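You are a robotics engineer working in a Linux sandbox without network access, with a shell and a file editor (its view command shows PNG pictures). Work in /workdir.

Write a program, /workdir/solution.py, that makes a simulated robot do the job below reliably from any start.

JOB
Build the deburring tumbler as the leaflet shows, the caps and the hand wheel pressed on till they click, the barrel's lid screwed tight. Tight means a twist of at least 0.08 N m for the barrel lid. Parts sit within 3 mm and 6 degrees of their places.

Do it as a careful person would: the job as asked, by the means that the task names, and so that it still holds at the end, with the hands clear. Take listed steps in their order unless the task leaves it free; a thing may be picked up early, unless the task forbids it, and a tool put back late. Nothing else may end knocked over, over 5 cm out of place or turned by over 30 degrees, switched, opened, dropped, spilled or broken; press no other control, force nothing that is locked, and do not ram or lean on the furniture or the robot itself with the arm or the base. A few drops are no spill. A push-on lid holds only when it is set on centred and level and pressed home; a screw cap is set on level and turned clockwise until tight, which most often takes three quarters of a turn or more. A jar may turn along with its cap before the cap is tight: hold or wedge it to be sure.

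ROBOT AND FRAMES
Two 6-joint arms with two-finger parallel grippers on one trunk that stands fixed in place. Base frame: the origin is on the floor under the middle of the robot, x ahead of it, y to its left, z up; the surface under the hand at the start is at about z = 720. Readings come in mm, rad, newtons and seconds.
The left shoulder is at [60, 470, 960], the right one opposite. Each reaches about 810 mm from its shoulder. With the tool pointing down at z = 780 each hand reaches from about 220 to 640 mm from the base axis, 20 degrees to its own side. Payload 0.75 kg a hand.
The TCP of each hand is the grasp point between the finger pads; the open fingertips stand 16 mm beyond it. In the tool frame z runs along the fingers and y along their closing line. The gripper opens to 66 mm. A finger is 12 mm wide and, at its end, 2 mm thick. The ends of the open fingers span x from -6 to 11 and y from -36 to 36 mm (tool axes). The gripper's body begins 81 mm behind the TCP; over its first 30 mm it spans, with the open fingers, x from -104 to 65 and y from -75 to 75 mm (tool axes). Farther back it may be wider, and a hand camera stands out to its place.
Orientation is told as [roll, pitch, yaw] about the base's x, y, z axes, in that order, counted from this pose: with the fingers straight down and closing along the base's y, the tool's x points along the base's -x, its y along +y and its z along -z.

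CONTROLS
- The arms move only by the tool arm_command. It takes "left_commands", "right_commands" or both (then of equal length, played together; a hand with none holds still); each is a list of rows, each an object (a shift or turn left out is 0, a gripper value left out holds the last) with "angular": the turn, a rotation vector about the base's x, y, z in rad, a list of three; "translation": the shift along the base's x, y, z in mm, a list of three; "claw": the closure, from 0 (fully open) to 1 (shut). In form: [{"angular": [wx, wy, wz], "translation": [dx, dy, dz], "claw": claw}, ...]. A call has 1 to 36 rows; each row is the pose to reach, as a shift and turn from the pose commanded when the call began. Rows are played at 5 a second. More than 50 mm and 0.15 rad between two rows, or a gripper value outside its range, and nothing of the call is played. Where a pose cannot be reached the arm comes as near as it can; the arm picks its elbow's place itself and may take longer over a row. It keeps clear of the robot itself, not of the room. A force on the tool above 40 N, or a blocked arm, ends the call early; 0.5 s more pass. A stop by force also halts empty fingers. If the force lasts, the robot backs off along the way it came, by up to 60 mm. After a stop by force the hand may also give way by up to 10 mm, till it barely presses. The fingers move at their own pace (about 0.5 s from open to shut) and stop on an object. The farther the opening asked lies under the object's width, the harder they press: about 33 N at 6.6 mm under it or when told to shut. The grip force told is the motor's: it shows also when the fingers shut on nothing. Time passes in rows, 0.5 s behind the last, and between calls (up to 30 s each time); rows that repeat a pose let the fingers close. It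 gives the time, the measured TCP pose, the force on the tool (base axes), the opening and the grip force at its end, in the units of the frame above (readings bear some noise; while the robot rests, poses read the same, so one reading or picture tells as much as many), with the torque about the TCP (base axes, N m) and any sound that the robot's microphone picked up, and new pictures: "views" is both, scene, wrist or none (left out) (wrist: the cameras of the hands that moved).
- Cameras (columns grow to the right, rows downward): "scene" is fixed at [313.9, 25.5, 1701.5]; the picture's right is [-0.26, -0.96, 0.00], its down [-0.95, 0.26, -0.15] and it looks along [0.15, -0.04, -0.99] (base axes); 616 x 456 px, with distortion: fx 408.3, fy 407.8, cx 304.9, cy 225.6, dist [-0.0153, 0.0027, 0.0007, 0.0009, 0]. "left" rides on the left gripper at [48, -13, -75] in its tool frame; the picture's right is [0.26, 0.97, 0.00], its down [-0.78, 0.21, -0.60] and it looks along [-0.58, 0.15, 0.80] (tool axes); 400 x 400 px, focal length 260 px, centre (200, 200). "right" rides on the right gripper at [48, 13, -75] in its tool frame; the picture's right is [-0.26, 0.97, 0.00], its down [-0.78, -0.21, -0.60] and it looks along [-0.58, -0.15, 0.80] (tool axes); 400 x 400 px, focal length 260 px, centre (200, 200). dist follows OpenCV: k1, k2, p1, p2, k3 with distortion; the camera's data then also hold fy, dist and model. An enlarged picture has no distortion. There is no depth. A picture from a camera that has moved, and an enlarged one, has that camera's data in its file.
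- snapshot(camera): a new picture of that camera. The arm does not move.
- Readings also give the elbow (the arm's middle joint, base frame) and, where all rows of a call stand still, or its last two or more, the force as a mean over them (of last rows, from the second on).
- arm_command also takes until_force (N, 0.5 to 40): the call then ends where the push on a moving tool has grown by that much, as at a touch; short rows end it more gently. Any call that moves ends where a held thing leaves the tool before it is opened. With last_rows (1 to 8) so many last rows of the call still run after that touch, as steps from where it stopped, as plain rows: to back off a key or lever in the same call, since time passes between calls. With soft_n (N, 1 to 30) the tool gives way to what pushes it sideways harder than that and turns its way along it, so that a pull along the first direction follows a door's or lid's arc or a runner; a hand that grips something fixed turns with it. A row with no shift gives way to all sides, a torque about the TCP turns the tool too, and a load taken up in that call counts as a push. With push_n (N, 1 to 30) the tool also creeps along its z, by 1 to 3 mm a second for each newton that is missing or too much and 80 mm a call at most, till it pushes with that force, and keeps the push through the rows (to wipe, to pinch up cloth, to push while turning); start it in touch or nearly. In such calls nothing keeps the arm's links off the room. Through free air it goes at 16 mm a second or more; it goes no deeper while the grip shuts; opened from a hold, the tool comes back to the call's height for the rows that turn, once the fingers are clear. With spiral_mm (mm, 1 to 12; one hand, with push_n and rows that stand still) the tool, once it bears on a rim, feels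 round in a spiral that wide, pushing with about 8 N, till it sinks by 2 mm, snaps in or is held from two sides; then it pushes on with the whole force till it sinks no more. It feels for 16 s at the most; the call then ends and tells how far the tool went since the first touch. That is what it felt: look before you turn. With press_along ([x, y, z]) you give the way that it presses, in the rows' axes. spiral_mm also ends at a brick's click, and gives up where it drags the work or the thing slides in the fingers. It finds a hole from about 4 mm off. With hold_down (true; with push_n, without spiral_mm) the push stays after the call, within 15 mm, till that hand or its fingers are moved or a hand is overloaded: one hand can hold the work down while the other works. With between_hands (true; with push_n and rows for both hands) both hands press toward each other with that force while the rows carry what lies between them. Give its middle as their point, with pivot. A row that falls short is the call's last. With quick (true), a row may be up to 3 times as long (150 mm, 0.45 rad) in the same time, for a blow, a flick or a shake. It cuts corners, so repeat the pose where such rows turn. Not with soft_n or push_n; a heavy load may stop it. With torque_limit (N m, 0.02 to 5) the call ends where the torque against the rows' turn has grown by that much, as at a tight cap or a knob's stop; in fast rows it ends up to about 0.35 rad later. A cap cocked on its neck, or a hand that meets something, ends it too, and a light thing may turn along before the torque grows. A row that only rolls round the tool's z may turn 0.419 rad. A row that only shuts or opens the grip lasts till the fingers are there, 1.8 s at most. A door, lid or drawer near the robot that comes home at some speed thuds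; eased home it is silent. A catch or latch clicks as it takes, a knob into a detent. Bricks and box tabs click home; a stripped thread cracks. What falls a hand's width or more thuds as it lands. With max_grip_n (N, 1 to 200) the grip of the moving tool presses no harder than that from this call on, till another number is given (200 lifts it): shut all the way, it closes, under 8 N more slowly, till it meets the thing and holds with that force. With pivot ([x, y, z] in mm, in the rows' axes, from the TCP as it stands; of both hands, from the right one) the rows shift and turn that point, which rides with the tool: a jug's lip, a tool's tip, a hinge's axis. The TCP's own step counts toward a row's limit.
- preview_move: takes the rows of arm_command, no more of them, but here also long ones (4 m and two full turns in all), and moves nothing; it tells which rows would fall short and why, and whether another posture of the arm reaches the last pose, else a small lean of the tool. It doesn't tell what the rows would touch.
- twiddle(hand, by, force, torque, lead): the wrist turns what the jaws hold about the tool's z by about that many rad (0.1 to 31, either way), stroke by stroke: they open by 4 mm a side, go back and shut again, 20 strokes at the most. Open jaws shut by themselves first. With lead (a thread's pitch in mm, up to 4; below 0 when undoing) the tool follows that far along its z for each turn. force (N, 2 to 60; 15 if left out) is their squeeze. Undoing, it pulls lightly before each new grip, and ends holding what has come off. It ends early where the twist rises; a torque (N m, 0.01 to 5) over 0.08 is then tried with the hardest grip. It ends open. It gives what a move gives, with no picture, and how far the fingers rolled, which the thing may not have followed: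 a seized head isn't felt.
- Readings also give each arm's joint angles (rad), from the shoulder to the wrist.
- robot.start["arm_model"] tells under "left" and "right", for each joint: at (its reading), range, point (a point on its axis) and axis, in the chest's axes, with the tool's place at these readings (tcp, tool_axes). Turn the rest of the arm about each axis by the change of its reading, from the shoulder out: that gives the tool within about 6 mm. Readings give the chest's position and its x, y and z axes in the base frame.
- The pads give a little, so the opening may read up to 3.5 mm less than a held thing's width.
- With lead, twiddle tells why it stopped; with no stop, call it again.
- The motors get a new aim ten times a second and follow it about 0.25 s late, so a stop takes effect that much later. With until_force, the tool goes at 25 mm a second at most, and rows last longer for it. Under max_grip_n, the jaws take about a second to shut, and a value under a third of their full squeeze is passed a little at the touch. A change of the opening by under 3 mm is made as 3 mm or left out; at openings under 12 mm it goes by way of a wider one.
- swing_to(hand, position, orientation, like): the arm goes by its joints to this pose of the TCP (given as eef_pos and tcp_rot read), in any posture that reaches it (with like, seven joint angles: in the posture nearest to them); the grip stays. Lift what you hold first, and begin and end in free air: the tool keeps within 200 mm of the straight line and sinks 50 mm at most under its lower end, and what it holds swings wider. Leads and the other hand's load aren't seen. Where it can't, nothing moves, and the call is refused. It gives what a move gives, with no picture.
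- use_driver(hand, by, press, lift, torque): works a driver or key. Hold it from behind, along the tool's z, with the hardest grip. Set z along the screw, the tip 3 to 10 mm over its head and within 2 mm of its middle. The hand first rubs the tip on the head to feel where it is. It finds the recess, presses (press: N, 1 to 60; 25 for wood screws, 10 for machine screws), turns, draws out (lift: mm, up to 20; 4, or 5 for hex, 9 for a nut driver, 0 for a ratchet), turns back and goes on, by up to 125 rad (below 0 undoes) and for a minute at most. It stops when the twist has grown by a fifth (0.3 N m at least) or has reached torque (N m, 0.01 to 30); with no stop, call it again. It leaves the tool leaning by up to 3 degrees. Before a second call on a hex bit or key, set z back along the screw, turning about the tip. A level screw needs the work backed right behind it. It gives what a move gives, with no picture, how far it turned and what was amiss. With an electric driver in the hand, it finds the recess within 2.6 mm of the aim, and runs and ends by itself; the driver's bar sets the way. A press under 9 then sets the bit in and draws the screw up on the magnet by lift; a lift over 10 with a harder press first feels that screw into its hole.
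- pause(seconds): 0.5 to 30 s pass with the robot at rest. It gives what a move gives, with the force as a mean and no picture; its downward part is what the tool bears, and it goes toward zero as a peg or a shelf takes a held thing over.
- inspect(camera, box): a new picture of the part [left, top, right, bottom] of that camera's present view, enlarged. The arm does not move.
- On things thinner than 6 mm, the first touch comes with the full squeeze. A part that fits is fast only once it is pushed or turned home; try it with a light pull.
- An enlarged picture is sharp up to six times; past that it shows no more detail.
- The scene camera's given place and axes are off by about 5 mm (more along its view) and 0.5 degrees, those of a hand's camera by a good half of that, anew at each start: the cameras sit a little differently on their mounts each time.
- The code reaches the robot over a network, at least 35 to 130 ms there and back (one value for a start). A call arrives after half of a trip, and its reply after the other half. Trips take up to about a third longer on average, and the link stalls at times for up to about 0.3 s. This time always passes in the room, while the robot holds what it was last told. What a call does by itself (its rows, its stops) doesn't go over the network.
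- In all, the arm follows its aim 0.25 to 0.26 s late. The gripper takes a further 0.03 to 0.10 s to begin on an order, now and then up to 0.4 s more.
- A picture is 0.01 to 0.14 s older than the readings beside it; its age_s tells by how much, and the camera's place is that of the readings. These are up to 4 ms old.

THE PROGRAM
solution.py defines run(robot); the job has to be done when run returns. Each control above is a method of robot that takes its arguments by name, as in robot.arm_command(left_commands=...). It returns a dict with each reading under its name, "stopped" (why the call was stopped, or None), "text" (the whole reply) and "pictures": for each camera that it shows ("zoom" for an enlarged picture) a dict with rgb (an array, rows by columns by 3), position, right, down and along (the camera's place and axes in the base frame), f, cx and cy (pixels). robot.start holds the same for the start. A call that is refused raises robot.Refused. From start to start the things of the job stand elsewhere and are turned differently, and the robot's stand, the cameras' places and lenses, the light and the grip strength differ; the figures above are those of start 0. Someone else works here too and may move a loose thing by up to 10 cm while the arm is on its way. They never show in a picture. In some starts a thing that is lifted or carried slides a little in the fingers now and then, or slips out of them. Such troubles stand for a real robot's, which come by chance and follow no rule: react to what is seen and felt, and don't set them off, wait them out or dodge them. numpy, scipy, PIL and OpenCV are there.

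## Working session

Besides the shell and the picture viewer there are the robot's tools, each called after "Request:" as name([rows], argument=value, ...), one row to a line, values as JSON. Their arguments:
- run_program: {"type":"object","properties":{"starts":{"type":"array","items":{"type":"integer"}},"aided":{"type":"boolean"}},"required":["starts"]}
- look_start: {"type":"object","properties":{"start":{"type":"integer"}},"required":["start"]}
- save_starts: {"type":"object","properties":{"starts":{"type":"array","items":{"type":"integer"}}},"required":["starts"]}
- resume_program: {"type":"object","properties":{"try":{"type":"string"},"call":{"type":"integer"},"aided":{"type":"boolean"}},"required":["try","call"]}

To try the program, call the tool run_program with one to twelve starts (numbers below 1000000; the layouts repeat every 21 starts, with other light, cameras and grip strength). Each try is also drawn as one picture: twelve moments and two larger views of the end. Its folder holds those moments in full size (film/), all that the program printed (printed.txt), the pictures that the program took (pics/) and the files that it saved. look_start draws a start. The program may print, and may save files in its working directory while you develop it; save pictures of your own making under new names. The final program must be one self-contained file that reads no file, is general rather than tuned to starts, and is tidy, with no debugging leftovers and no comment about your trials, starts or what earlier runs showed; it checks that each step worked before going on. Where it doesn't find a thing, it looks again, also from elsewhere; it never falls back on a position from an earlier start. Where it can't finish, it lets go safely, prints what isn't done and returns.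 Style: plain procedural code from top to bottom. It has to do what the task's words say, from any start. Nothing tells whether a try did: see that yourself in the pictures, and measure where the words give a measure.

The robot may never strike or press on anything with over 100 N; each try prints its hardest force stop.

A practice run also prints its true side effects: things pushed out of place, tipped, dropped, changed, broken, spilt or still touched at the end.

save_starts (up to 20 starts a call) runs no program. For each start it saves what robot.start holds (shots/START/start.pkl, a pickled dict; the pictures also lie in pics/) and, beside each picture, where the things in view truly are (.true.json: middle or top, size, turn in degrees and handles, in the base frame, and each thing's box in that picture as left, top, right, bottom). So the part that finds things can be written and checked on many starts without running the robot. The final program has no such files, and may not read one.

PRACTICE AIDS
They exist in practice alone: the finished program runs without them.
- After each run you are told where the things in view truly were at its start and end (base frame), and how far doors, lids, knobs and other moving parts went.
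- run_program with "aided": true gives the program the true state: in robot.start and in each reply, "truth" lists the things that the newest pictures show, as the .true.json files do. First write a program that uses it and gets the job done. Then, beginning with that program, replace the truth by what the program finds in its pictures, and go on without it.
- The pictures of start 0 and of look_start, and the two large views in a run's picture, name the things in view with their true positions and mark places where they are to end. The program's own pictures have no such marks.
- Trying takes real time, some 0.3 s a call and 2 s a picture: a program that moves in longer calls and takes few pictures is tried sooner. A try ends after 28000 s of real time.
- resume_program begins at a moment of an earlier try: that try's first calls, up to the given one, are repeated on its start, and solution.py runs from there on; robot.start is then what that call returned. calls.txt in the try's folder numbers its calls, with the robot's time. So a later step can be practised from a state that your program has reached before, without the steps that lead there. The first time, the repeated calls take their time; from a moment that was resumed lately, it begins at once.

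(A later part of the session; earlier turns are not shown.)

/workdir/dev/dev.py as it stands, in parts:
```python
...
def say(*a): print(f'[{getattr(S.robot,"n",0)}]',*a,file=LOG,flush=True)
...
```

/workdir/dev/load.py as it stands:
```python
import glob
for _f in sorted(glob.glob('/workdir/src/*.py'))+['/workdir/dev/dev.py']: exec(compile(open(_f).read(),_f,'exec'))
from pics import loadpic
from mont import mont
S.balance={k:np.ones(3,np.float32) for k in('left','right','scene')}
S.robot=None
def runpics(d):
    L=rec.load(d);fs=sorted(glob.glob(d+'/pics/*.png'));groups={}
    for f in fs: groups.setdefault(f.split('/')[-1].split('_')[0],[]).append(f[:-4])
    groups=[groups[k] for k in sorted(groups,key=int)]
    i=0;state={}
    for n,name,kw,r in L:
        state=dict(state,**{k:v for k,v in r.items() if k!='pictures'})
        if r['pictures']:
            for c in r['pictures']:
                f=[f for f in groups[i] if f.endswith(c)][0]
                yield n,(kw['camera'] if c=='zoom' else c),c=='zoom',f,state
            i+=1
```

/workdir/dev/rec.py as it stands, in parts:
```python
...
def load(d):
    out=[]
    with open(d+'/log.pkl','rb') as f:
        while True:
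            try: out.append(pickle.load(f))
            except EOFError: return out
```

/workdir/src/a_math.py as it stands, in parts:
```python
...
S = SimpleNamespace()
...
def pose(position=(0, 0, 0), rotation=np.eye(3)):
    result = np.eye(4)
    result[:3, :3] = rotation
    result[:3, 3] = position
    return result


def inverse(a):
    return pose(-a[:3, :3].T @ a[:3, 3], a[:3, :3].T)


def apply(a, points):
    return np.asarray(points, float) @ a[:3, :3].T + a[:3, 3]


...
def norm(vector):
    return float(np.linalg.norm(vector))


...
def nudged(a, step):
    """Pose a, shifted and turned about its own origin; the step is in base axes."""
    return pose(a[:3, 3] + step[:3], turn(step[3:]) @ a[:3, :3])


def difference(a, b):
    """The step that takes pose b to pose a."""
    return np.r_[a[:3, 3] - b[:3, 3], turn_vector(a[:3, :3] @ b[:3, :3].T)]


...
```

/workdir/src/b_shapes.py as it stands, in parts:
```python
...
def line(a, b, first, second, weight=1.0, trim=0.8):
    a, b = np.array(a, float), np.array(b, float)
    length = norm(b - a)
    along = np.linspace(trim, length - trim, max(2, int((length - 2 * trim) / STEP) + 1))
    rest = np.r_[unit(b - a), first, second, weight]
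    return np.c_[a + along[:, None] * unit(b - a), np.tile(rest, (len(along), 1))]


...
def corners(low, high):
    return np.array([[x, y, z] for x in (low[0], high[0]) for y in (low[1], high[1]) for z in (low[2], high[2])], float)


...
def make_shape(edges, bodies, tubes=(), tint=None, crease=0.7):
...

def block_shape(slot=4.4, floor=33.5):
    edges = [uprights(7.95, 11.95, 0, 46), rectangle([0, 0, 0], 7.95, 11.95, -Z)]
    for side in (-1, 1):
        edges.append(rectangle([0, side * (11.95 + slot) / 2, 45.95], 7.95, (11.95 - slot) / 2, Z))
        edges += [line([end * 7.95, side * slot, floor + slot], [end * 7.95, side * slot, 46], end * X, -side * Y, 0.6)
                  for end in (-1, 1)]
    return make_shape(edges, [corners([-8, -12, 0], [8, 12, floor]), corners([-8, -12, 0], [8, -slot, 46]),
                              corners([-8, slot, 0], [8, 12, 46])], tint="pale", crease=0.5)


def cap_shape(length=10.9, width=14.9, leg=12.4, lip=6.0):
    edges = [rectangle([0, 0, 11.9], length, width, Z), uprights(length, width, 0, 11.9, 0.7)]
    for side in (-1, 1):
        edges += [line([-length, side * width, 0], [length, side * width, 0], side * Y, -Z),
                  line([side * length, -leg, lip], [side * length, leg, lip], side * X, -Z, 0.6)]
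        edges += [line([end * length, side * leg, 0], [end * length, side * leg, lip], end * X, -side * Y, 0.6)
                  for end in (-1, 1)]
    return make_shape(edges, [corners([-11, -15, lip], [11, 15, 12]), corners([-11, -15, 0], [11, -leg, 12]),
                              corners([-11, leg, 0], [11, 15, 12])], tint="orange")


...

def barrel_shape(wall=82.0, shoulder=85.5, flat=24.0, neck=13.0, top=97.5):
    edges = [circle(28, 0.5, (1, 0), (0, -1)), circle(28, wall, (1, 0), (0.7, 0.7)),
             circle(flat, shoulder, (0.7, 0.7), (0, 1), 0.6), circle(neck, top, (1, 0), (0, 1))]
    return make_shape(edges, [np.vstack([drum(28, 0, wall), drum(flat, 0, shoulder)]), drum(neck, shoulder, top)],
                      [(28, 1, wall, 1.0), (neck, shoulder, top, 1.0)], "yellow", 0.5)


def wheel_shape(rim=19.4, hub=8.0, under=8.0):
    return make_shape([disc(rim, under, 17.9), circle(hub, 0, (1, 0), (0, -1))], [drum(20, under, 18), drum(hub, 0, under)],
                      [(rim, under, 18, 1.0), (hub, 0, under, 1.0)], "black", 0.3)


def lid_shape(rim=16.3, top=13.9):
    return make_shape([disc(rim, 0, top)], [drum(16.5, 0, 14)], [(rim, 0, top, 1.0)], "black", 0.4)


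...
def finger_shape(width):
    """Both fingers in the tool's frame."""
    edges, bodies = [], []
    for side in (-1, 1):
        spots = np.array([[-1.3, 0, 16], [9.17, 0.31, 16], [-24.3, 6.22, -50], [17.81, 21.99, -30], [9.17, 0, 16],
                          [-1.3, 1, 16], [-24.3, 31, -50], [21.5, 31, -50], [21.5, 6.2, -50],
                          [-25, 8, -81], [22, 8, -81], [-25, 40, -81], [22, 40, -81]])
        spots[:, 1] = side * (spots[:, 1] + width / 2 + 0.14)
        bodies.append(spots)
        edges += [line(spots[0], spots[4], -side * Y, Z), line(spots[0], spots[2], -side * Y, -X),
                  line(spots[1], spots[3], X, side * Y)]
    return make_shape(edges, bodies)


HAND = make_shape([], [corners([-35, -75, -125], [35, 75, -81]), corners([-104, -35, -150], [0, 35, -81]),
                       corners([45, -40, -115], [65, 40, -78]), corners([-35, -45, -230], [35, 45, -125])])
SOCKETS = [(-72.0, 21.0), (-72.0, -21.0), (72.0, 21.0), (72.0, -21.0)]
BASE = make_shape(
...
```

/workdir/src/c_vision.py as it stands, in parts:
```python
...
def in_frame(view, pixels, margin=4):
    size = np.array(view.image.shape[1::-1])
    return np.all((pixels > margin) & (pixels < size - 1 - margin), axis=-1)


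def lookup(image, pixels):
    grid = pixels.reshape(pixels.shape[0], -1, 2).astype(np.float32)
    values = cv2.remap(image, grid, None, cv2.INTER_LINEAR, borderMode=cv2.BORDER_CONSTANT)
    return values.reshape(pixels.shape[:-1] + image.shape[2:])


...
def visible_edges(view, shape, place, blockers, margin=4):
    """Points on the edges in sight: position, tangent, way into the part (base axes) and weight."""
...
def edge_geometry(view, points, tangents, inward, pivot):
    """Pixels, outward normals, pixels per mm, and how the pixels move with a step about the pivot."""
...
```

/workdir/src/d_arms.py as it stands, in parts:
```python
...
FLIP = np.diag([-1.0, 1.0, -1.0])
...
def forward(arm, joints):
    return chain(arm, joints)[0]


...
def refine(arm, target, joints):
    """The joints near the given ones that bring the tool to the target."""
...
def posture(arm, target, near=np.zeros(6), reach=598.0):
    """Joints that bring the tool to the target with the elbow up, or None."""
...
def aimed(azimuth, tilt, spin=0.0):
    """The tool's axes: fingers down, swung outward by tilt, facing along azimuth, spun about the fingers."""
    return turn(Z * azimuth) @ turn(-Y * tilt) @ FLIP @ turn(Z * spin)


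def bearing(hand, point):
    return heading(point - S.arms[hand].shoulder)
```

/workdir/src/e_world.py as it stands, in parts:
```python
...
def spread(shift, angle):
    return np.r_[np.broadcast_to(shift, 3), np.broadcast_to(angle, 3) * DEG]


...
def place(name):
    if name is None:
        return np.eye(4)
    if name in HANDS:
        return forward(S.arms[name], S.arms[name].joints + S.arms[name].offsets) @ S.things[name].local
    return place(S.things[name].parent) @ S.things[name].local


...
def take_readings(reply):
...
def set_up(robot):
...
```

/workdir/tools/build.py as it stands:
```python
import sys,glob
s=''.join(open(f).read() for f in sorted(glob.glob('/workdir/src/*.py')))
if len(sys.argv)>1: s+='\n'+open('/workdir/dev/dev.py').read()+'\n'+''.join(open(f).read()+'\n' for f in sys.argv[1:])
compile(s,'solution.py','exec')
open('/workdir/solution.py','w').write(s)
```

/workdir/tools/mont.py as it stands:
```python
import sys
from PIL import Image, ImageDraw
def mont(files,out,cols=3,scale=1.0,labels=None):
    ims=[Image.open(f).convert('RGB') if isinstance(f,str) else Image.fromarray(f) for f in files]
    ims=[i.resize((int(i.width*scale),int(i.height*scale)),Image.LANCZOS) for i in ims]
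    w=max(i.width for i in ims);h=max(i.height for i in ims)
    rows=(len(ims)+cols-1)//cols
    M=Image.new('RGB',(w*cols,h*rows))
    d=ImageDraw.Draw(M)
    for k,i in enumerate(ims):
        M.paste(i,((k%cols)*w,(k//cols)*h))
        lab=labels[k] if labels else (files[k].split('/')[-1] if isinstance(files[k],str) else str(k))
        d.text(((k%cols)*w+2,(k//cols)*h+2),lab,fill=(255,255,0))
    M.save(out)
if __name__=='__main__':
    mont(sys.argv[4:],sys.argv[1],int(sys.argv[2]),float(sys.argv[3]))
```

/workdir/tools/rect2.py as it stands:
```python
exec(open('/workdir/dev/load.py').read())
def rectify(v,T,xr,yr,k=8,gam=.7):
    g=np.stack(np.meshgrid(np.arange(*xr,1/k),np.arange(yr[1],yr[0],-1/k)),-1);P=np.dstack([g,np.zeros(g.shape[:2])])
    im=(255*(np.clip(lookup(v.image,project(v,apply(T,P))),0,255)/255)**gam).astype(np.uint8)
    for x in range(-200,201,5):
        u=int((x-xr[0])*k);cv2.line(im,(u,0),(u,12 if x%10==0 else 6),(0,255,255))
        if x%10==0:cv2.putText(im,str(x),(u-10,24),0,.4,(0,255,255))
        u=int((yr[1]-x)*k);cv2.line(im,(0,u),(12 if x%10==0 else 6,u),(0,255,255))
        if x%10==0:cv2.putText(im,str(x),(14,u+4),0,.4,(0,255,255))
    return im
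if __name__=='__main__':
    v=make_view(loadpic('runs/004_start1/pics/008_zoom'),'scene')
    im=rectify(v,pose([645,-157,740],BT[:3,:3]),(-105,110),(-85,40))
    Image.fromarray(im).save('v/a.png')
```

Request:
run_program(starts=[1], aided=true)

```text
start 1: the program ran to its end; ended at 195 s after 136 calls; force stops 0; side effects: none; picture: runs/009_start1/film.png
truly, at the start (base frame, mm): chip pan middle [417.0, -24.0, 730.0], turned -139.0 degrees; bearing block middle [493.0, 60.0, 743.0], turned -160.0 degrees; bearing block middle [559.0, 113.0, 743.0], turned -155.0 degrees; bearing block middle [637.0, 132.0, 743.0], turned -101.0 degrees; bearing block middle [538.0, 42.0, 743.0], turned -110.0 degrees; drive roller middle [602.0, -129.0, 740.0], turned 135.0 degrees; idle roller middle [645.0, -157.0, 740.0], turned 135.0 degrees; tumbler barrel middle [628.0, 3.0, 769.0], turned 65.0 degrees; bearing cap middle [288.0, -267.0, 726.0], turned -162.0 degrees; bearing cap middle [324.0, -89.0, 726.0], turned -145.0 degrees; bearing cap middle [239.0, -137.0, 726.0], turned -129.0 degrees; bearing cap middle [331.0, -206.0, 726.0], turned -167.0 degrees; hand wheel middle [390.0, -230.0, 729.0], turned 65.0 degrees; barrel lid middle [475.0, -296.0, 727.0], turned 62.0 degrees; leaflet middle [669.0, -332.0, 853.0], turned -137.0 degrees; tumbler base middle [491.0, -110.0, 730.0], turned -135.0 degrees
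truly, at the end (base frame, mm): chip pan middle [417.0, -24.0, 730.0], turned -139.0 degrees; bearing block middle [493.0, 60.0, 743.0], turned -160.0 degrees; bearing block middle [559.0, 113.0, 743.0], turned -155.0 degrees; bearing block middle [637.0, 132.0, 743.0], turned -101.0 degrees; bearing block middle [538.0, 42.0, 743.0], turned -110.0 degrees; drive roller middle [602.0, -129.0, 740.0], turned 135.0 degrees; idle roller middle [645.0, -157.0, 740.0], turned 135.0 degrees; tumbler barrel middle [628.0, 3.0, 769.0], turned 65.0 degrees; bearing cap middle [288.0, -267.0, 726.0], turned -162.0 degrees; bearing cap middle [324.0, -89.0, 726.0], turned -145.0 degrees; bearing cap middle [239.0, -137.0, 726.0], turned -129.0 degrees; bearing cap middle [331.0, -206.0, 726.0], turned -167.0 degrees; hand wheel middle [390.0, -230.0, 729.0], turned 65.0 degrees; barrel lid middle [475.0, -296.0, 727.0], turned 62.0 degrees; tumbler base middle [491.0, -110.0, 730.0], turned -135.0 degrees; roller rest middle [627.0, -139.0, 731.0], turned -135.0 degrees
```

```bash
cd /workdir; grep -v fingers runs/009_start1/dev.txt | cut -c1-130; ls runs/009_start1/*.jpg | xargs -n1 basename | tr '\n' ' '
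```

```text
[1] go left [-1.2   0.4   4.1  -0.49  0.16 -0.06] [ 0.23 -0.18  1.96  0.01  1.36  0.03]
[2] go right [-1.4   0.8   3.8   0.68 -0.51  0.17] [-0.37 -0.33  2.1   0.01  1.37 -0.08]
[3] pan 0.8789113533358864
[3] block 1 0.2968364859365295
[3] block 2 0.3917163449645921
[3] block 3 0.501240171451225
[3] block 4 0.25580371839631755
[3] drive 0.2088181692164108
[3] idle 0.17705662762677163
[3] barrel 0.4663501979910271
[3] cap 1 0.007834136161164894
[3] cap 2 0.8194246165506894
[3] cap 3 0.10733850899466879
[3] cap 4 0.013117699761031238
[3] wheel 0.21965675879066385
[3] lid 0.11927875713248691
[3] base 0.30264665779685135
[4] go right [-1.49 -3.16 -5.07  0.07 -0.09 -0.17] [0.75 0.47 1.56 0.   1.11 0.06]
[5] see right base 0.96 [ 1.14  6.17  1.82 -1.63 -0.52 -3.79]
[7] go right [ 1.04  1.03  1.57  1.2   0.79 -0.18] [ 0.65  0.59  1.53  0.04  0.92 -0.62]
[8] see right base 0.93 [-1.36 -0.19 -0.3  -0.16 -0.35 -0.29]
[9] go right [ 3.84 -0.84 -0.17 -1.75 -0.51  0.17] [ 0.85  0.66  1.41 -0.16  0.99  0.67]
[10] see right base 0.92 [-0.35 -0.05  0.16 -0.01 -0.05 -0.14]
[10] the right arm cannot reach [ 457. -118.  834.]
[11] go right [-0.12  1.52 -1.91 -0.32  0.13 -0.46] [ 0.81  0.51  1.78 -0.12  0.54  0.44]
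[12] see right base 0.88 [-0.74  0.52  0.44 -0.06 -0.23 -0.16]
[13] offsets [-1.44  0.   -0.13  3.4   1.03  0.36] [ 48.57  12.84 -73.8 ]
[15] go right [ 1.08  1.83 -0.95  0.74  0.3   0.31] [ 0.95  0.76  1.08 -0.05  1.38  0.01]
[16] mv [-0.45 -0.99 -0.69 -0.1   0.36  0.02]
[17] see right pan 0.68 [ 0.03 -1.42  2.27  0.31  0.17 -0.22]
[20] go right [-0.02  3.5   4.43  0.7   0.91  0.55] [ 0.73  0.39  1.82  0.53  0.61 -1.13]
[21] mv [-0.05 -1.64  1.98  0.65 -0.15 -0.49]
[22] see right pan 0.48 [0.13 0.91 1.03 0.02 0.04 0.22]
[25] go right [ 1.83 -2.09 -0.86 -1.74 -0.48 -0.13] [ 1.2   0.43  1.8  -0.83  0.61  1.34]
[26] mv [ 0.12 -1.71 -0.84 -0.35 -0.1  -0.27]
[27] see right pan 0.58 [ 0.24 -0.54 -0.2   0.04  0.03  0.06]
[30] go right [ 0.55  4.91  9.32  0.98  0.29 -0.84] [ 0.78  0.02  2.25 -0.03  0.95  0.02]
[31] mv [-1.86 -0.8   3.03  0.42  0.12 -0.4 ]
[32] see right cap 1 0.97 [ 1.37 -0.15  0.39  0.04  0.1   0.08]
[34] the right arm cannot reach [ 260. -316.  860.]
[35] the right arm cannot reach [ 230. -271.  860.]
[37] go right [-1.96 -0.74 -2.75 -0.38  0.25  0.45] [ 0.68  0.32  1.87 -0.06  1.05  0.01]
[38] mv [-2.44 -2.36 -1.63 -0.19  0.34 -0.33]
[39] see right wheel 0.59 [ 0.22 -0.57 -0.1   0.05  0.02 -0.01]
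[42] go right [-1.59  0.01  0.85  0.64  0.42  0.13] [ 0.41  0.06  2.35  0.73  0.47 -1.41]
[43] mv [-1.02 -2.07 -0.4   0.13  0.41 -0.43]
[44] see right wheel 0.59 [-0.23  0.69  0.32 -0.09 -0.    0.01]
[47] go right [-0.09 -4.81 -2.41 -2.04  0.05 -0.51] [ 0.99  0.1   2.35 -1.09  0.52  1.69]
[48] mv [-0.87 -0.06 -1.64 -0.41  0.    0.1 ]
[49] see right wheel 0.53 [-0.72 -0.27 -0.34  0.07 -0.07 -0.06]
[52] go right [ 0.12  3.99 -2.68  0.44  0.42 -0.45] [ 0.45  0.44  1.66 -0.04  1.13  0.02]
[53] mv [-1.72  1.78 -3.1   0.2   0.85 -0.13]
[54] see right lid 0.93 [-0.52 -0.91 -0.29  0.09 -0.04  0.01]
[57] go right [-0.16  1.52  0.12  0.61  0.67 -0.03] [ 0.22  0.17  2.19  0.65  0.5  -1.29]
[58] mv [-1.45 -0.34 -2.48  0.27  0.23 -0.33]
[59] see right lid 0.87 [-0.02  0.41 -0.32 -0.07  0.   -0.01]
[62] go right [ 0.29 -3.76 -4.63 -1.3   0.51 -0.5 ] [ 0.71  0.2   2.2  -1.03  0.5   1.59]
[63] mv [-1.99 -0.96 -4.33 -0.42  0.58  0.06]
[64] see right lid 0.99 [-0.63  0.44 -0.27 -0.07 -0.06 -0.04]
[66] the right arm cannot reach [ 549. -144.  860.]
[68] go right [ 0.21  0.56 -4.53  0.45  1.72 -0.24] [ 0.42  0.6   1.48  0.42  0.72 -0.97]
[69] mv [ 1.01 -0.03 -5.37  0.46  0.89 -0.23]
[70] see right drive 0.66 [-1.55  0.26  0.06  0.02 -0.24  0.07]
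[73] go right [ 1.01 -0.5   2.79 -2.02 -0.54  0.23] [ 0.83  0.61  1.47 -0.72  0.71  1.15]
[74] mv [-1.21  1.18 -2.34 -0.74 -0.15  0.34]
[75] see right drive 0.51 [-1.27  1.14  0.48 -0.16 -0.3   0.02]
[78] go right [ 2.26  5.44 13.08  0.66 -1.35 -0.51] [-0.33 -0.33  2.07 -0.04  1.37 -0.06]
[79] go left [ 0.95  2.11 -8.51  0.46  0.62 -0.18] [ 0.98  0.86  0.95 -0.    1.14  0.04]
[80] see left base 0.88 [ 7.54 -4.17 -2.04  0.97  1.89 -1.72]
[82] go left [-1.02  4.19 -9.81  0.9   0.13 -0.36] [ 1.1   1.08  0.77 -0.3   1.03  0.83]
[83] see left base 0.92 [-0.42  0.35  0.98  0.03 -0.28  0.13]
[84] go left [-1.2  -0.96 -7.75 -0.16  2.05  0.25] [ 0.8   1.    0.91  0.32  0.96 -0.74]
[85] see left base 0.92 [ 0.49 -0.66 -0.06  0.18  0.23 -0.18]
[85] the left arm cannot reach [398. -61. 840.]
[85] offsets [ 0.15 -0.09  0.29  0.13 -1.11 -2.29] [ 43.99 -14.73 -71.19]
[87] go left [ 5.13  0.55  9.77  0.58 -1.48 -0.18] [ 0.77  0.96  0.65 -0.03  1.63  0.05]
[88] mv [-0.52 -0.5   3.75 -0.12 -0.11 -0.24]
[89] see left block 1 0.8 [-0.98  1.03  0.61 -0.17 -0.06 -0.15]
[92] go left [ 0.55 -0.3   1.34  1.28 -0.81 -0.06] [ 0.94  0.56  1.51 -0.51  0.75  1.04]
[93] mv [-2.03 -2.28 -0.59 -0.13 -0.41 -0.17]
[94] see left block 1 0.82 [-0.17 -0.48  0.13  0.04 -0.02 -0.04]
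[97] go left [-0.88 -1.11 -1.08 -0.66  1.96 -0.06] [ 0.57  0.52  1.64  0.7   0.65 -1.14]
[98] mv [ 1.82  1.15 -0.67 -0.58  0.59  0.52]
[99] see left block 1 0.83 [-1.14 -0.58 -0.27  0.06 -0.03 -0.15]
[101] the left arm cannot reach [575.  28. 860.]
[103] go left [ 3.72 -0.63 -1.79  2.04 -0.64  0.16] [ 0.87  1.06  0.58 -0.38  1.16  0.82]
[104] mv [ -4.09   0.33 -19.82   1.81   0.91  -0.5 ]
[105] see left barrel 0.78 [-1.33  0.29  0.18 -0.03 -0.19  0.01]
[108] go left [-0.81 -1.45  2.62 -1.26  2.25 -0.33] [ 0.51  0.86  1.    0.52  0.9  -0.88]
[109] mv [ 1.75  2.72  1.18 -0.03  0.24  0.21]
[110] see left barrel 0.8 [-1.62 -0.13  0.72 -0.05 -0.21 -0.09]
[113] go left [ 2.87 -1.26  8.85 -0.06 -1.18 -0.54] [ 0.97  0.92  0.74 -0.02  1.59  0.06]
[114] mv [ 0.34 -1.43  7.04 -0.07 -0.6  -0.32]
[115] see left pan 0.48 [ 0.05 -0.62  0.11  0.11 -0.01  0.01]
[118] go left [ 0.49  1.05  1.4   0.67 -0.86 -0.17] [ 1.18  0.53  1.58 -0.54  0.74  1.12]
[119] mv [-0.96  0.67  0.1   0.35 -0.31  0.59]
[120] see left pan 0.49 [ 1.09 -0.33  0.04  0.08  0.15  0.06]
[123] go left [-0.52 -4.78  2.88 -0.75  1.99 -0.23] [ 0.73  0.47  1.72  0.75  0.64 -1.22]
[124] mv [-1.61  1.12 -0.72 -0.12  0.79  0.03]
[125] see left pan 0.74 [-0.9  -0.75  0.65  0.2  -0.19 -0.06]
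[128] go left [-0.02 -1.58  7.41 -0.23 -0.6   0.54] [ 0.62 -0.12  2.43 -1.48 -0.34  1.21]
[129] go right [ 2.74 -1.61 -4.71 -0.1  -0.14  0.07] [ 0.78  0.71  1.19 -0.06  1.23 -0.01]
[131] go right [-1.61  2.91  2.31  0.72  1.56  0.32] [ 0.78  0.71  1.16 -0.03  1.27 -1.21]
[133] go right [ 1.84  1.    7.42 -1.82 -0.08  0.45] [ 0.79  0.71  1.13 -0.08  1.3   1.15]
[135] go right [  0.66   0.13 -12.04  -0.68   1.02  -0.11] [ 0.79  0.69  2.15 -0.04 -1.2  -0.01]
o0003.jpg o0005.jpg o0006.jpg o0008.jpg o0010.jpg o0012.jpg o0013.jpg o0017.jpg o0018.jpg o0022.jpg o0023.jpg o0027.jpg o0028.jpg o0032.jpg o0033.jpg o0039.jpg o0040.jpg o0044.jpg o0045.jpg o0049.jpg o0050.jpg o0054.jpg o0055.jpg o0059.jpg o0060.jpg o0064.jpg o0065.jpg o0070.jpg o0071.jpg o0075.jpg o0076.jpg o0080.jpg o0081.jpg o0083.jpg o0085.jpg o0089.jpg o0090.jpg o0094.jpg o0095.jpg o0099.jpg o0100.jpg o0105.jpg o0106.jpg o0110.jpg o0111.jpg o0115.jpg o0116.jpg o0120.jpg o0121.jpg o0125.jpg o0126.jpg o0130.jpg o0132.jpg o0134.jpg o0136.jpg 
```

```bash
cd /workdir/runs/009_start1; python3 ../../tools/mont.py ../../v/a.png 4 0.6 o0130.jpg o0132.jpg o0134.jpg o0136.jpg o0018.jpg o0023.jpg o0033.jpg o0045.jpg o0060.jpg o0071.jpg o0095.jpg o0111.jpg
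```

```text
(no output)
```

View /workdir/v/a.png

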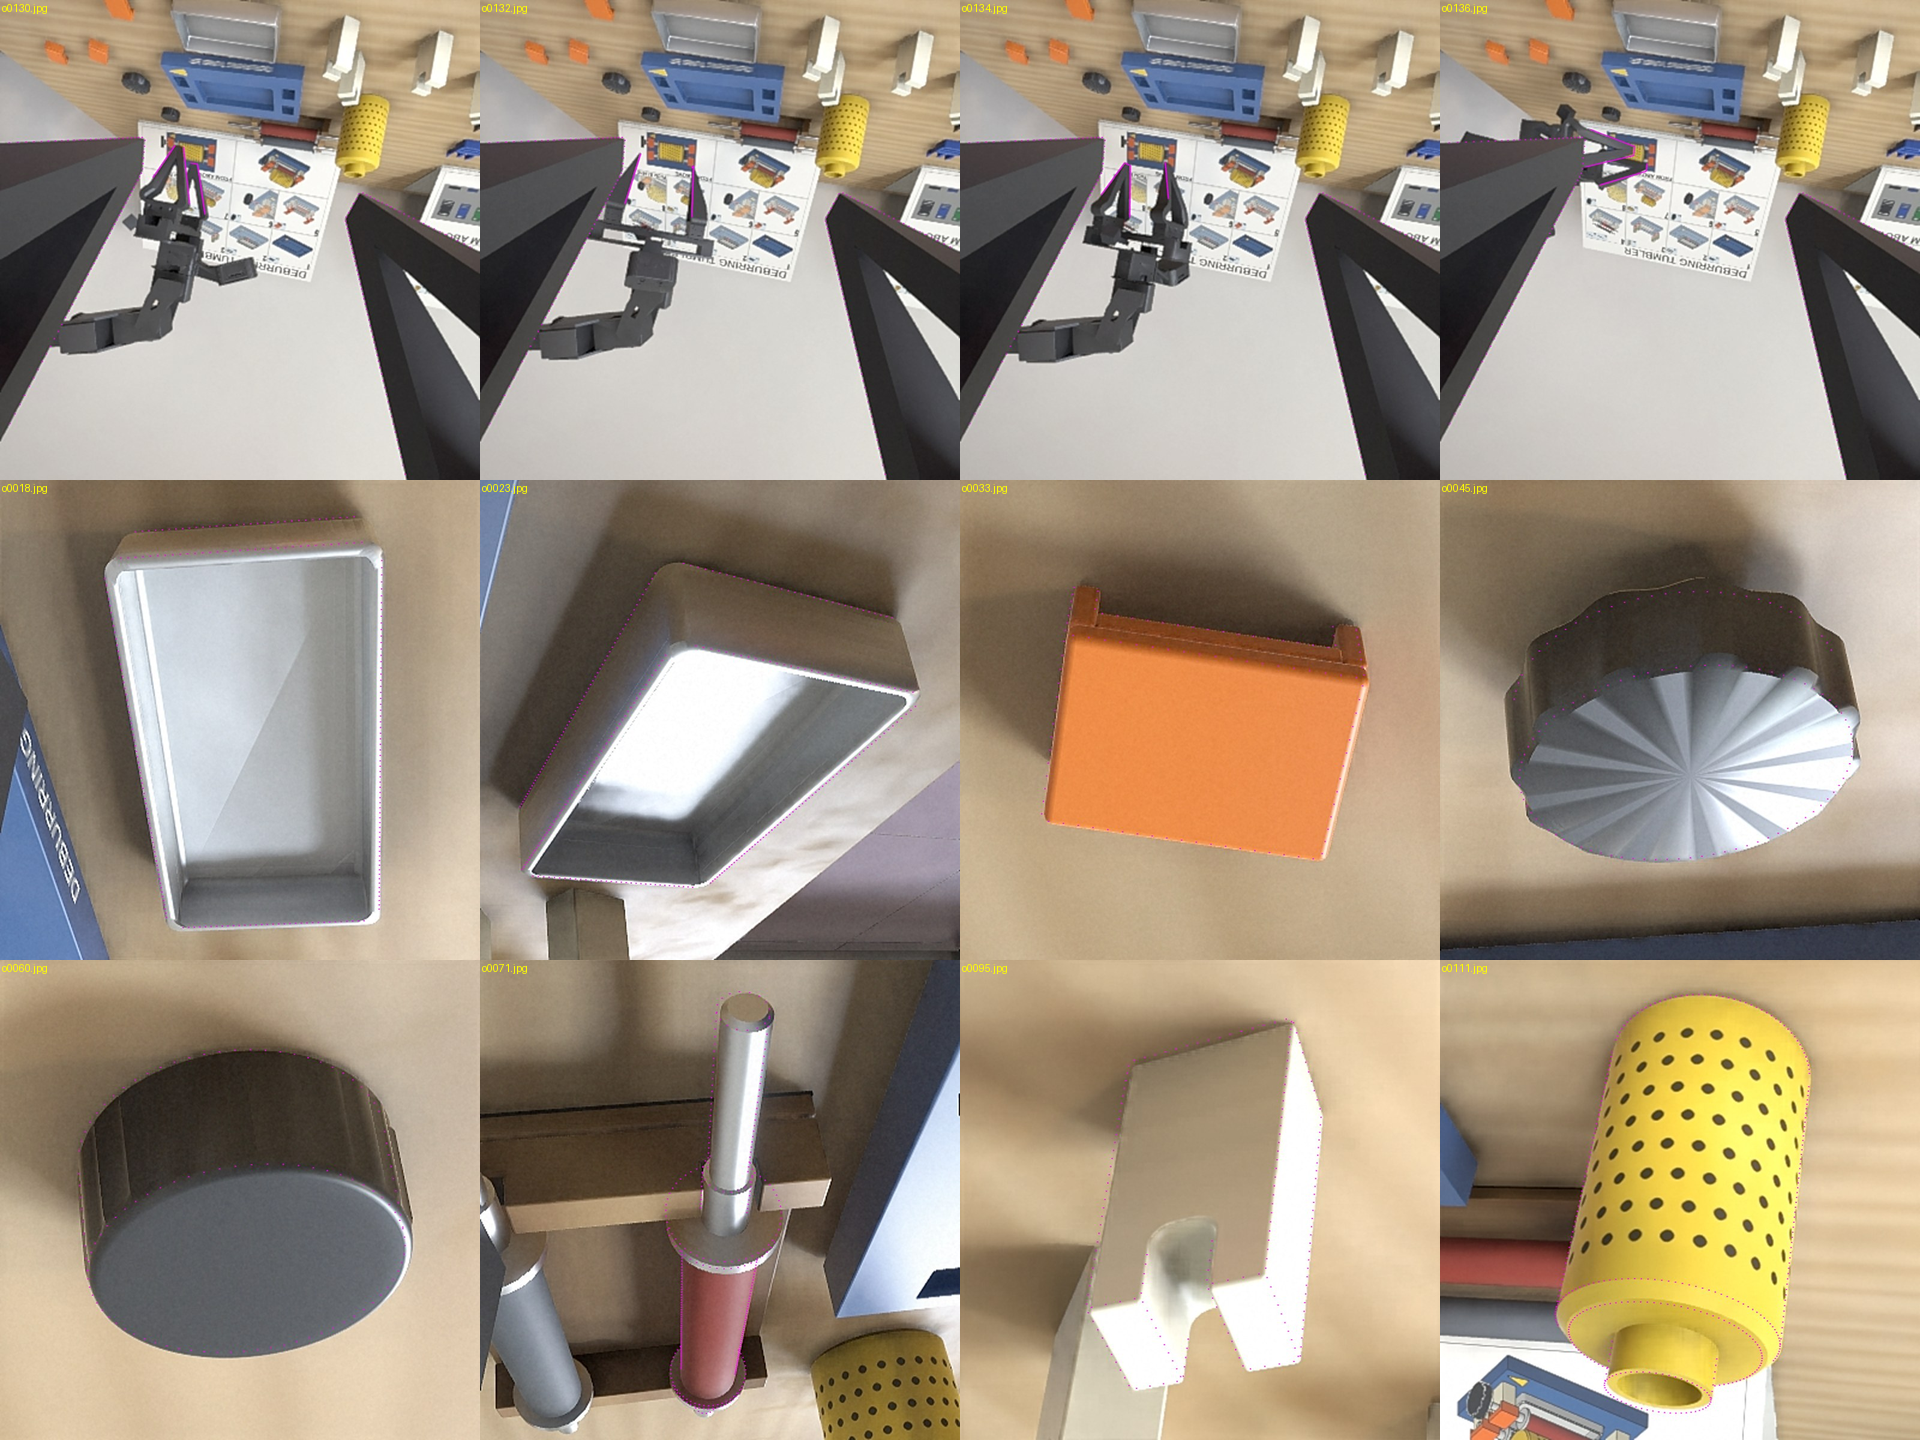

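View /workdir/runs/009_start1/o0003.jpg

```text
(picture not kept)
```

```bash
cd /workdir; cat > tools/hand.py <<'E'
exec(open('/workdir/tools/rect2.py').read().split("if __name__")[0])
V=pickle.load(open('runs/009_start1/views.pkl','rb'))
ims=[]
for (n,h,v,P),A in zip(V[-4:-2],(np.c_[X,Z,-Y],np.c_[Y,Z,X])):
    v.place=P[h+' camera'];T=P['right']@pose([0,0,0],A)
    print(apply(inverse(P['right']),v.place[:3,3]))
    im=rectify(v,T,(-125,125),(-240,30),k=3.6,gam=.5)
    ims.append(im)
Image.fromarray(np.hstack(ims)).save('v/a.png')
E
python3 tools/hand.py
```

```text
[-130.03  380.95  -92.47]
[-398.5    18.5   -75.01]
```

View /workdir/v/a.png

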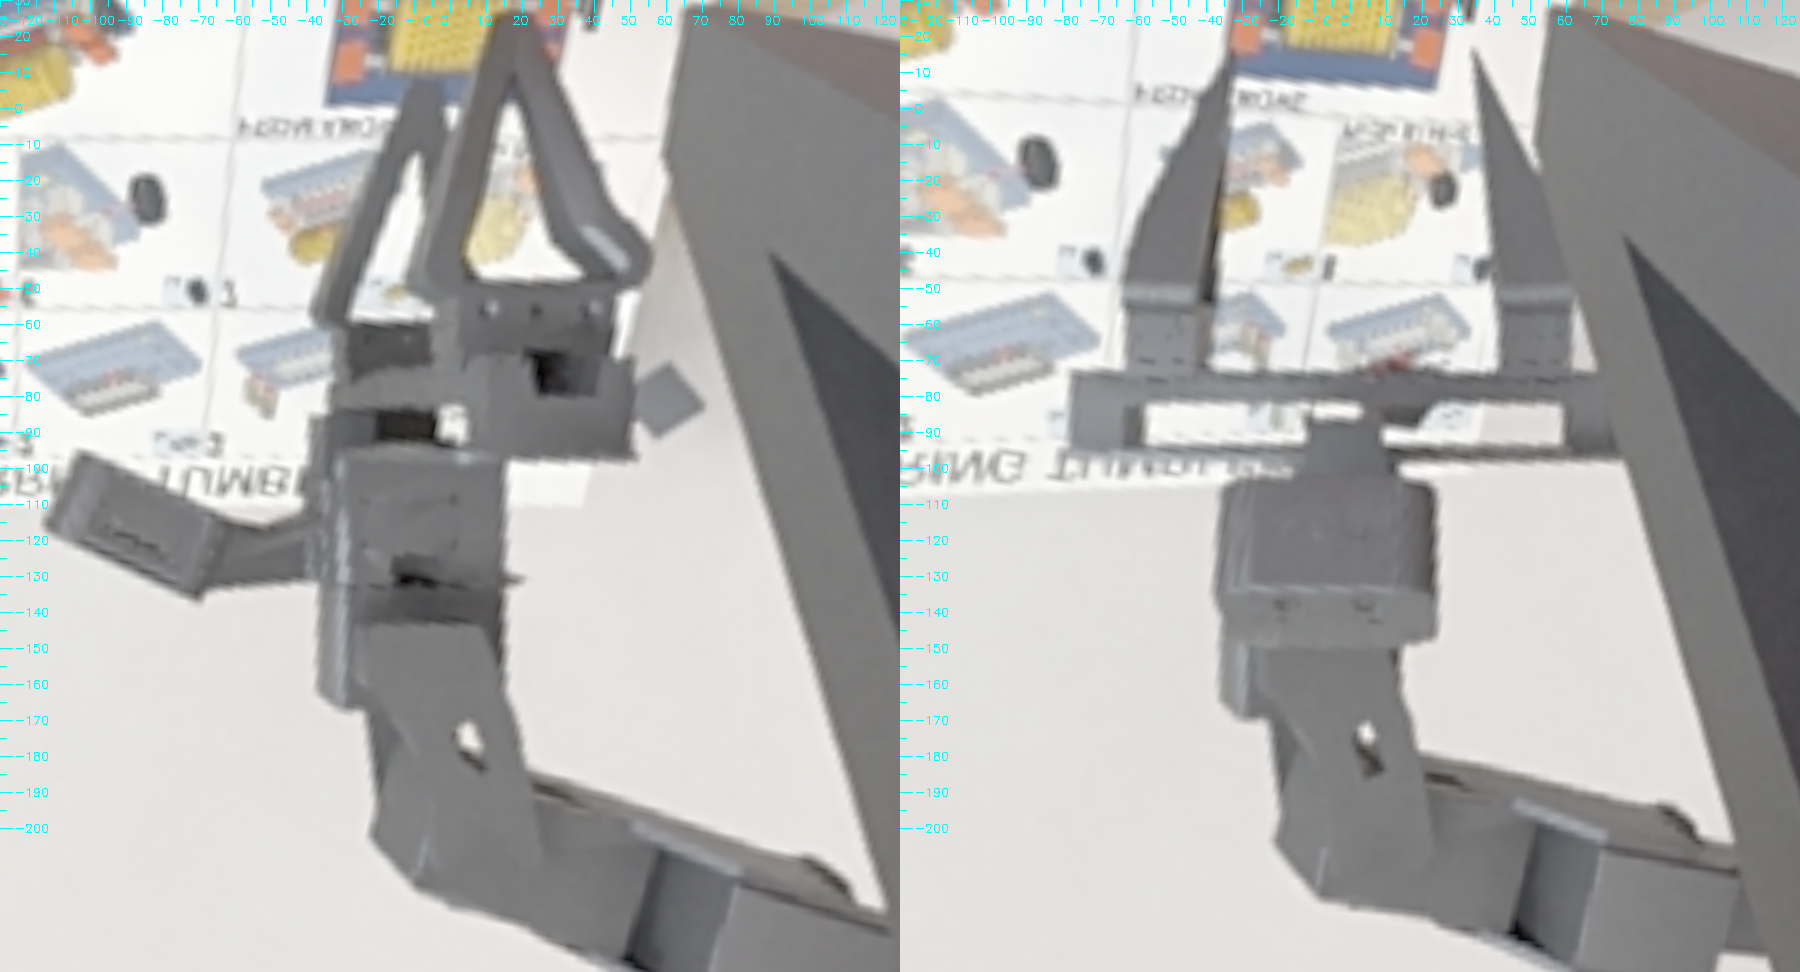

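```bash
cd /workdir; cat > tools/dims.py <<'E'
exec(open('/workdir/tools/rect2.py').read().split("if __name__")[0])
import inspect
from scipy.spatial import cKDTree
def edges_found(v,sh,pl,bl,R):
    P,t,inw,w=visible_edges(v,sh,pl,bl)
    px,n,sc,_=edge_geometry(v,P,t,inw,pl[:3,3])
    sm=cv2.GaussianBlur(v.image,(0,0),.8);Rp=max(2,R*np.median(sc));s=np.arange(-Rp,Rp,.25)
    pr=sum(lookup(sm,px[:,None]+n[:,None]*s[:,None]+(n[:,::-1]*[1,-1])[:,None]*k) for k in(-2,0,2))/3
    g=np.linalg.norm(pr[:,4:]-pr[:,:-4],axis=2)*np.exp(-.5*(s[2:-2]/Rp)**2);s=s[2:-2]
    k=g.argmax(1);ww=np.maximum(g-.6*g.max(1,keepdims=True),0)*(abs(s-s[k][:,None])<1.5)
    off=(ww*s).sum(1)/(ww.sum(1)+1e-9);ok=(g.max(1)>4)&in_frame(v,px,Rp+2)
    return (px+n*off[:,None])[ok],n[ok],sc[ok],px[ok]
def fit(fn,items,fixed=()):
    sig=inspect.signature(fn).parameters;keys=[k for k in sig if k not in fixed and isinstance(sig[k].default,float)];p=np.array([sig[k].default for k in keys]);p0=p.copy()
    D=np.zeros((len(items),6))
    for R in(1.3,.8,.5):
        sh=fn(**dict(zip(keys,p)));M=[edges_found(v,sh,nudged(pl,d),bl,R) for (v,pl,bl),d in zip(items,D)]
        def res(x):
            sh=fn(**dict(zip(keys,x[:len(p)])));out=[(x[:len(p)]-p0)/3]
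            for (v,pl,bl),d,(uv,n,sc,px) in zip(items,x[len(p):].reshape(-1,6),M):
                T=nudged(pl,d);P,t,inw,w=visible_edges(v,sh,T,[],-20);q,nn,_,_=edge_geometry(v,P,t,inw,T[:3,3])
                i=cKDTree(np.c_[q,nn*8]).query(np.c_[px,n*8])[1]
                out+=[((uv-q[i])*nn[i]).sum(1)/sc/.1*.3,d/spread(.5,.15)]
            return np.concatenate(out)
        r=least_squares(res,np.r_[p,D.ravel()],loss='cauchy',f_scale=.5,diff_step=None,x_scale=np.r_[np.ones(len(p)),np.tile(spread(.5,.15),len(D))],max_nfev=8)
        p=r.x[:len(p)];D=r.x[len(p):].reshape(-1,6)
    print(fn.__name__,dict(zip(keys,p.round(2).tolist())),'med res',np.median(abs(r.fun))/3)
    return fn(**dict(zip(keys,p))),D
if __name__=='__main__':
    V=pickle.load(open('runs/009_start1/views.pkl','rb'));V={n:(h,v,P) for n,h,v,P in V}
    def items(name,ns):
        out=[]
        for n in ns:
            h,v,P=V[n];v.place=P[h+' camera'];out.append((v,P[name],[(finger_shape(66),P[h])]))
        return out
    ims=[]
    for fn,name,ns in((block_shape,'block 1',(90,95,100)),(cap_shape,'cap 1',(33,)),(lid_shape,'lid',(55,60,65)),(wheel_shape,'wheel',(40,45,50)),(barrel_shape,'barrel',(106,111))):
        it=items(name,ns);fit(fn,it)
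    for n in(18,28,116,126):
        h,v,P=V[n];v.place=P[h+' camera'];ims.append(rectify(v,P['pan']@pose([0,0,19.5]),(-60,60),(-36,36),k=7))
    mont(ims,'v/a.png',2)
E
time python3 tools/dims.py
```

```text
block_shape {'slot': 4.77, 'floor': 33.5} med res 0.031379467165347515
cap_shape {'length': 10.78, 'width': 14.81, 'leg': 12.2, 'lip': 5.02} med res 0.03500141577611446
lid_shape {'rim': 16.58, 'top': 14.17} med res 0.06924735816157682
wheel_shape {'rim': 19.45, 'hub': 8.0, 'under': 6.0} med res 0.12340586032292093
barrel_shape {'wall': 81.59, 'shoulder': 84.6, 'flat': 24.93, 'neck': 12.94, 'top': 96.05} med res 0.04062354664771709
real	0m8.866s
user	0m9.321s
sys	0m0.189s
```

View /workdir/v/a.png

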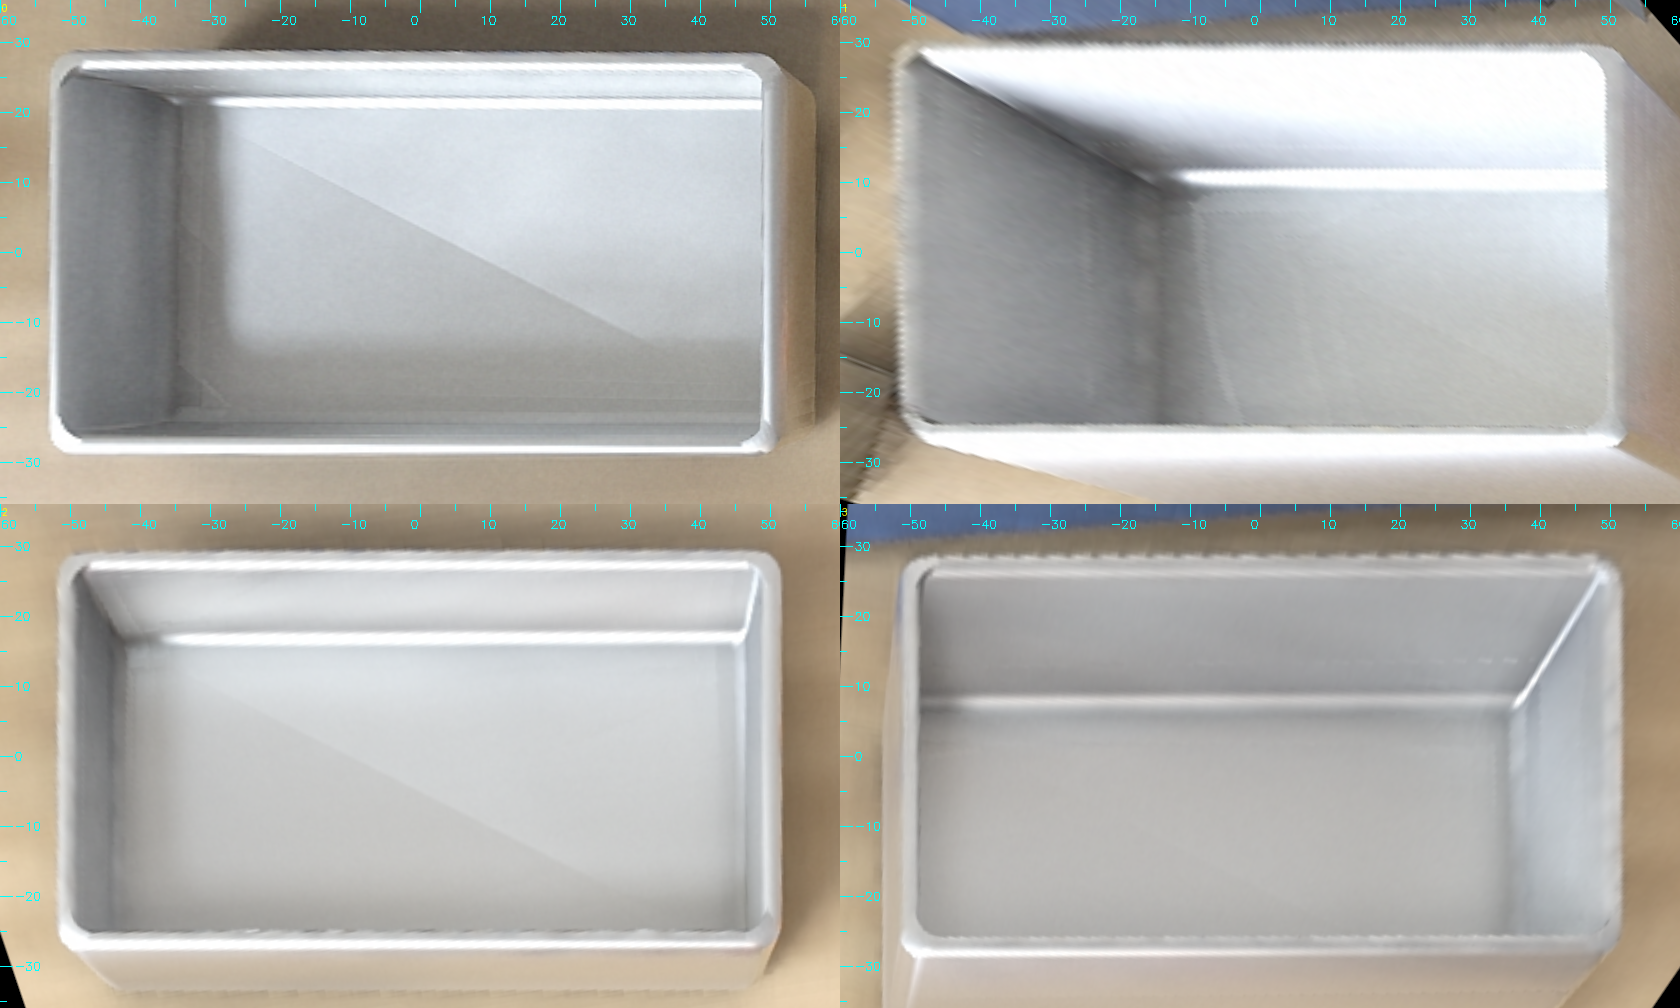

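```bash
cd /workdir; python3 - <<'E'
import sys;sys.path.insert(0,'dev');import rec,numpy as np
L=rec.load('runs/009_start1')
for n,name,kw,r in L:
    if n in(103,104):
        print(n,len(kw['left_commands']),[np.round(x['translation'],1).tolist() for x in kw['left_commands'][-4:]],r['left_eef_pos'],r['left_joint angles'],r['left_contact_force'],r['clock']);print([l for l in r['text'].split('\n') if ':' not in l or 'reach' in l or 'short' in l])
E
```

```text
103 16 [[53.5, -96.6, -20.8], [58.0, -101.8, -17.4], [60.6, -104.9, -14.8], [61.8, -106.5, -13.4]] [534.5, 9.7, 858.0] [0.873, 1.058, 0.0, 0.586, -0.377, 1.157, 0.817] [-10.1, 12.9, 0.0] 147.3
[]
104 3 [[-0.9, 0.1, -3.9], [-2.7, 0.4, -8.1], [-3.8, 0.6, -10.1]] [526.8, 10.6, 830.0] [0.873, 1.052, 0.0, 0.681, -0.361, 1.082, 0.834] [14.9, -16.4, -2.6] 148.6
[]
```

```bash
cd /workdir; python3 - <<'E'
s=open('src/b_shapes.py').read()
s=s.replace("slot=4.4,","slot=4.6,").replace("length=10.9, width=14.9, leg=12.4, lip=6.0","length=10.85, width=14.85, leg=12.25, lip=5.0")
s=s.replace("wall=82.0, shoulder=85.5, flat=24.0, neck=13.0, top=97.5","wall=82.0, shoulder=85.0, flat=25.0, neck=13.0, top=96.6")
s=s.replace("rim=19.4, hub=8.0, under=8.0","rim=19.4, hub=8.0, under=6.0").replace("rim=16.3, top=13.9","rim=16.45, top=13.9")
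a=s.index("        spots = np.array([[-1.3, 0, 16]");b=s.index("SOCKETS =")
s=s[:a]+'''        spots = np.array([[-1.3, 0, 16], [9.17, 0.31, 16], [-24.3, 6.22, -50], [17.81, 21.99, -30], [9.17, 0, 16],
                          [-1.3, 0.5, 16], [-12, 22, -30], [32, 6, -46], [20, 26, -50], [-14, 26, -50]])
        spots[:, 1] = side * (spots[:, 1] + width / 2 + 0.14)
        bodies.append(spots)
        edges += [line(spots[0], spots[4], -side * Y, Z), line(spots[0], spots[2], -side * Y, -X),
                  line(spots[1], spots[3], X, side * Y)]
    return make_shape(edges, bodies)


HAND = make_shape([], [corners([-22, -60, -73], [24, 60, -50]), corners([-24, -76, -97], [26, 76, -73]),
                       corners([-106, -26, -137], [-24, 26, -95]), corners([47, -22, -93], [66, 22, -71]),
                       corners([-32, -30, -220], [28, 30, -97])])
'''+s[b:]
open('src/b_shapes.py','w').write(s)
E
cat > exp/e2.py <<'E'
def run(robot):
    robot=rec.Rec(robot);set_up(robot);rng=np.random.default_rng(5);out=[]
    C={}
    def sw(h,T):
        take_readings(robot.swing_to(hand=h,position=T[:3,3].tolist(),orientation=Rotation.from_matrix(T[:3,:3]@FLIP).as_euler('xyz').tolist()));C[h]=T
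    def play(h,Q,**kw):
        a=S.arms[h];rows=[]
        for x in Q:
            T=forward(a,x);d=difference(T,C[h]);rows.append(dict(translation=d[:3].tolist(),angular=d[3:].tolist()))
        C[h]=T;return take_readings(robot.arm_command(**{h+'_commands':rows},**kw))
    sw('left',pose([350,400,1000],aimed(-.2,0)));sw('right',pose([300,-560,1000],aimed(-.3,0)))
    for h in('right','left'):
        a=S.arms[h];qc=refine(a,C[h],a.joints);q0=qc.copy();n=0
        while n<30:
            p=np.array([rng.uniform(280,560),rng.uniform(-300,-50) if h=='right' else rng.uniform(-50,150),rng.uniform(880,930)])
            T=pose(p,aimed(bearing(h,p)+rng.normal()*.15,rng.uniform(-.4,1.0),rng.uniform(-.9,.9)));t=posture(a,T,reach=596.)
            if t is None or abs(t[4])<.25 or t[2]>2.3: continue
            n+=1
            for k in range(3):
                if k: t=qc+rng.choice([-1,1],6)*np.array([.02,.05,.045,.04,.04,.04])*(1 if k==1 else 1)
                if k==2: t=qc-last
                if t[2]<.5: t[2]=.5
                m=int(max(np.ceil(abs(t-qc).max()/.05),4));last=t-qc;qa=a.joints
                m=min(m,36)
                try: r=play(h,[qc+(t-qc)*(i+1)/m for i in range(m)])
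                except robot.Refused as e: say(e);sw(h,C[h]);qc=refine(a,C[h],a.joints);break
                qc=t;out.append((h,k,qc.copy(),a.joints.copy(),a.joints-qa,r[h+'_contact_force'],r[h+'_wrist_torque'],'short' in r['text']))
        sw(h,forward(a,q0))
    pickle.dump((out,S.arms),open('sys.pkl','wb'))
E
python3 tools/build.py exp/e2.py
```

```text
(no output)
```

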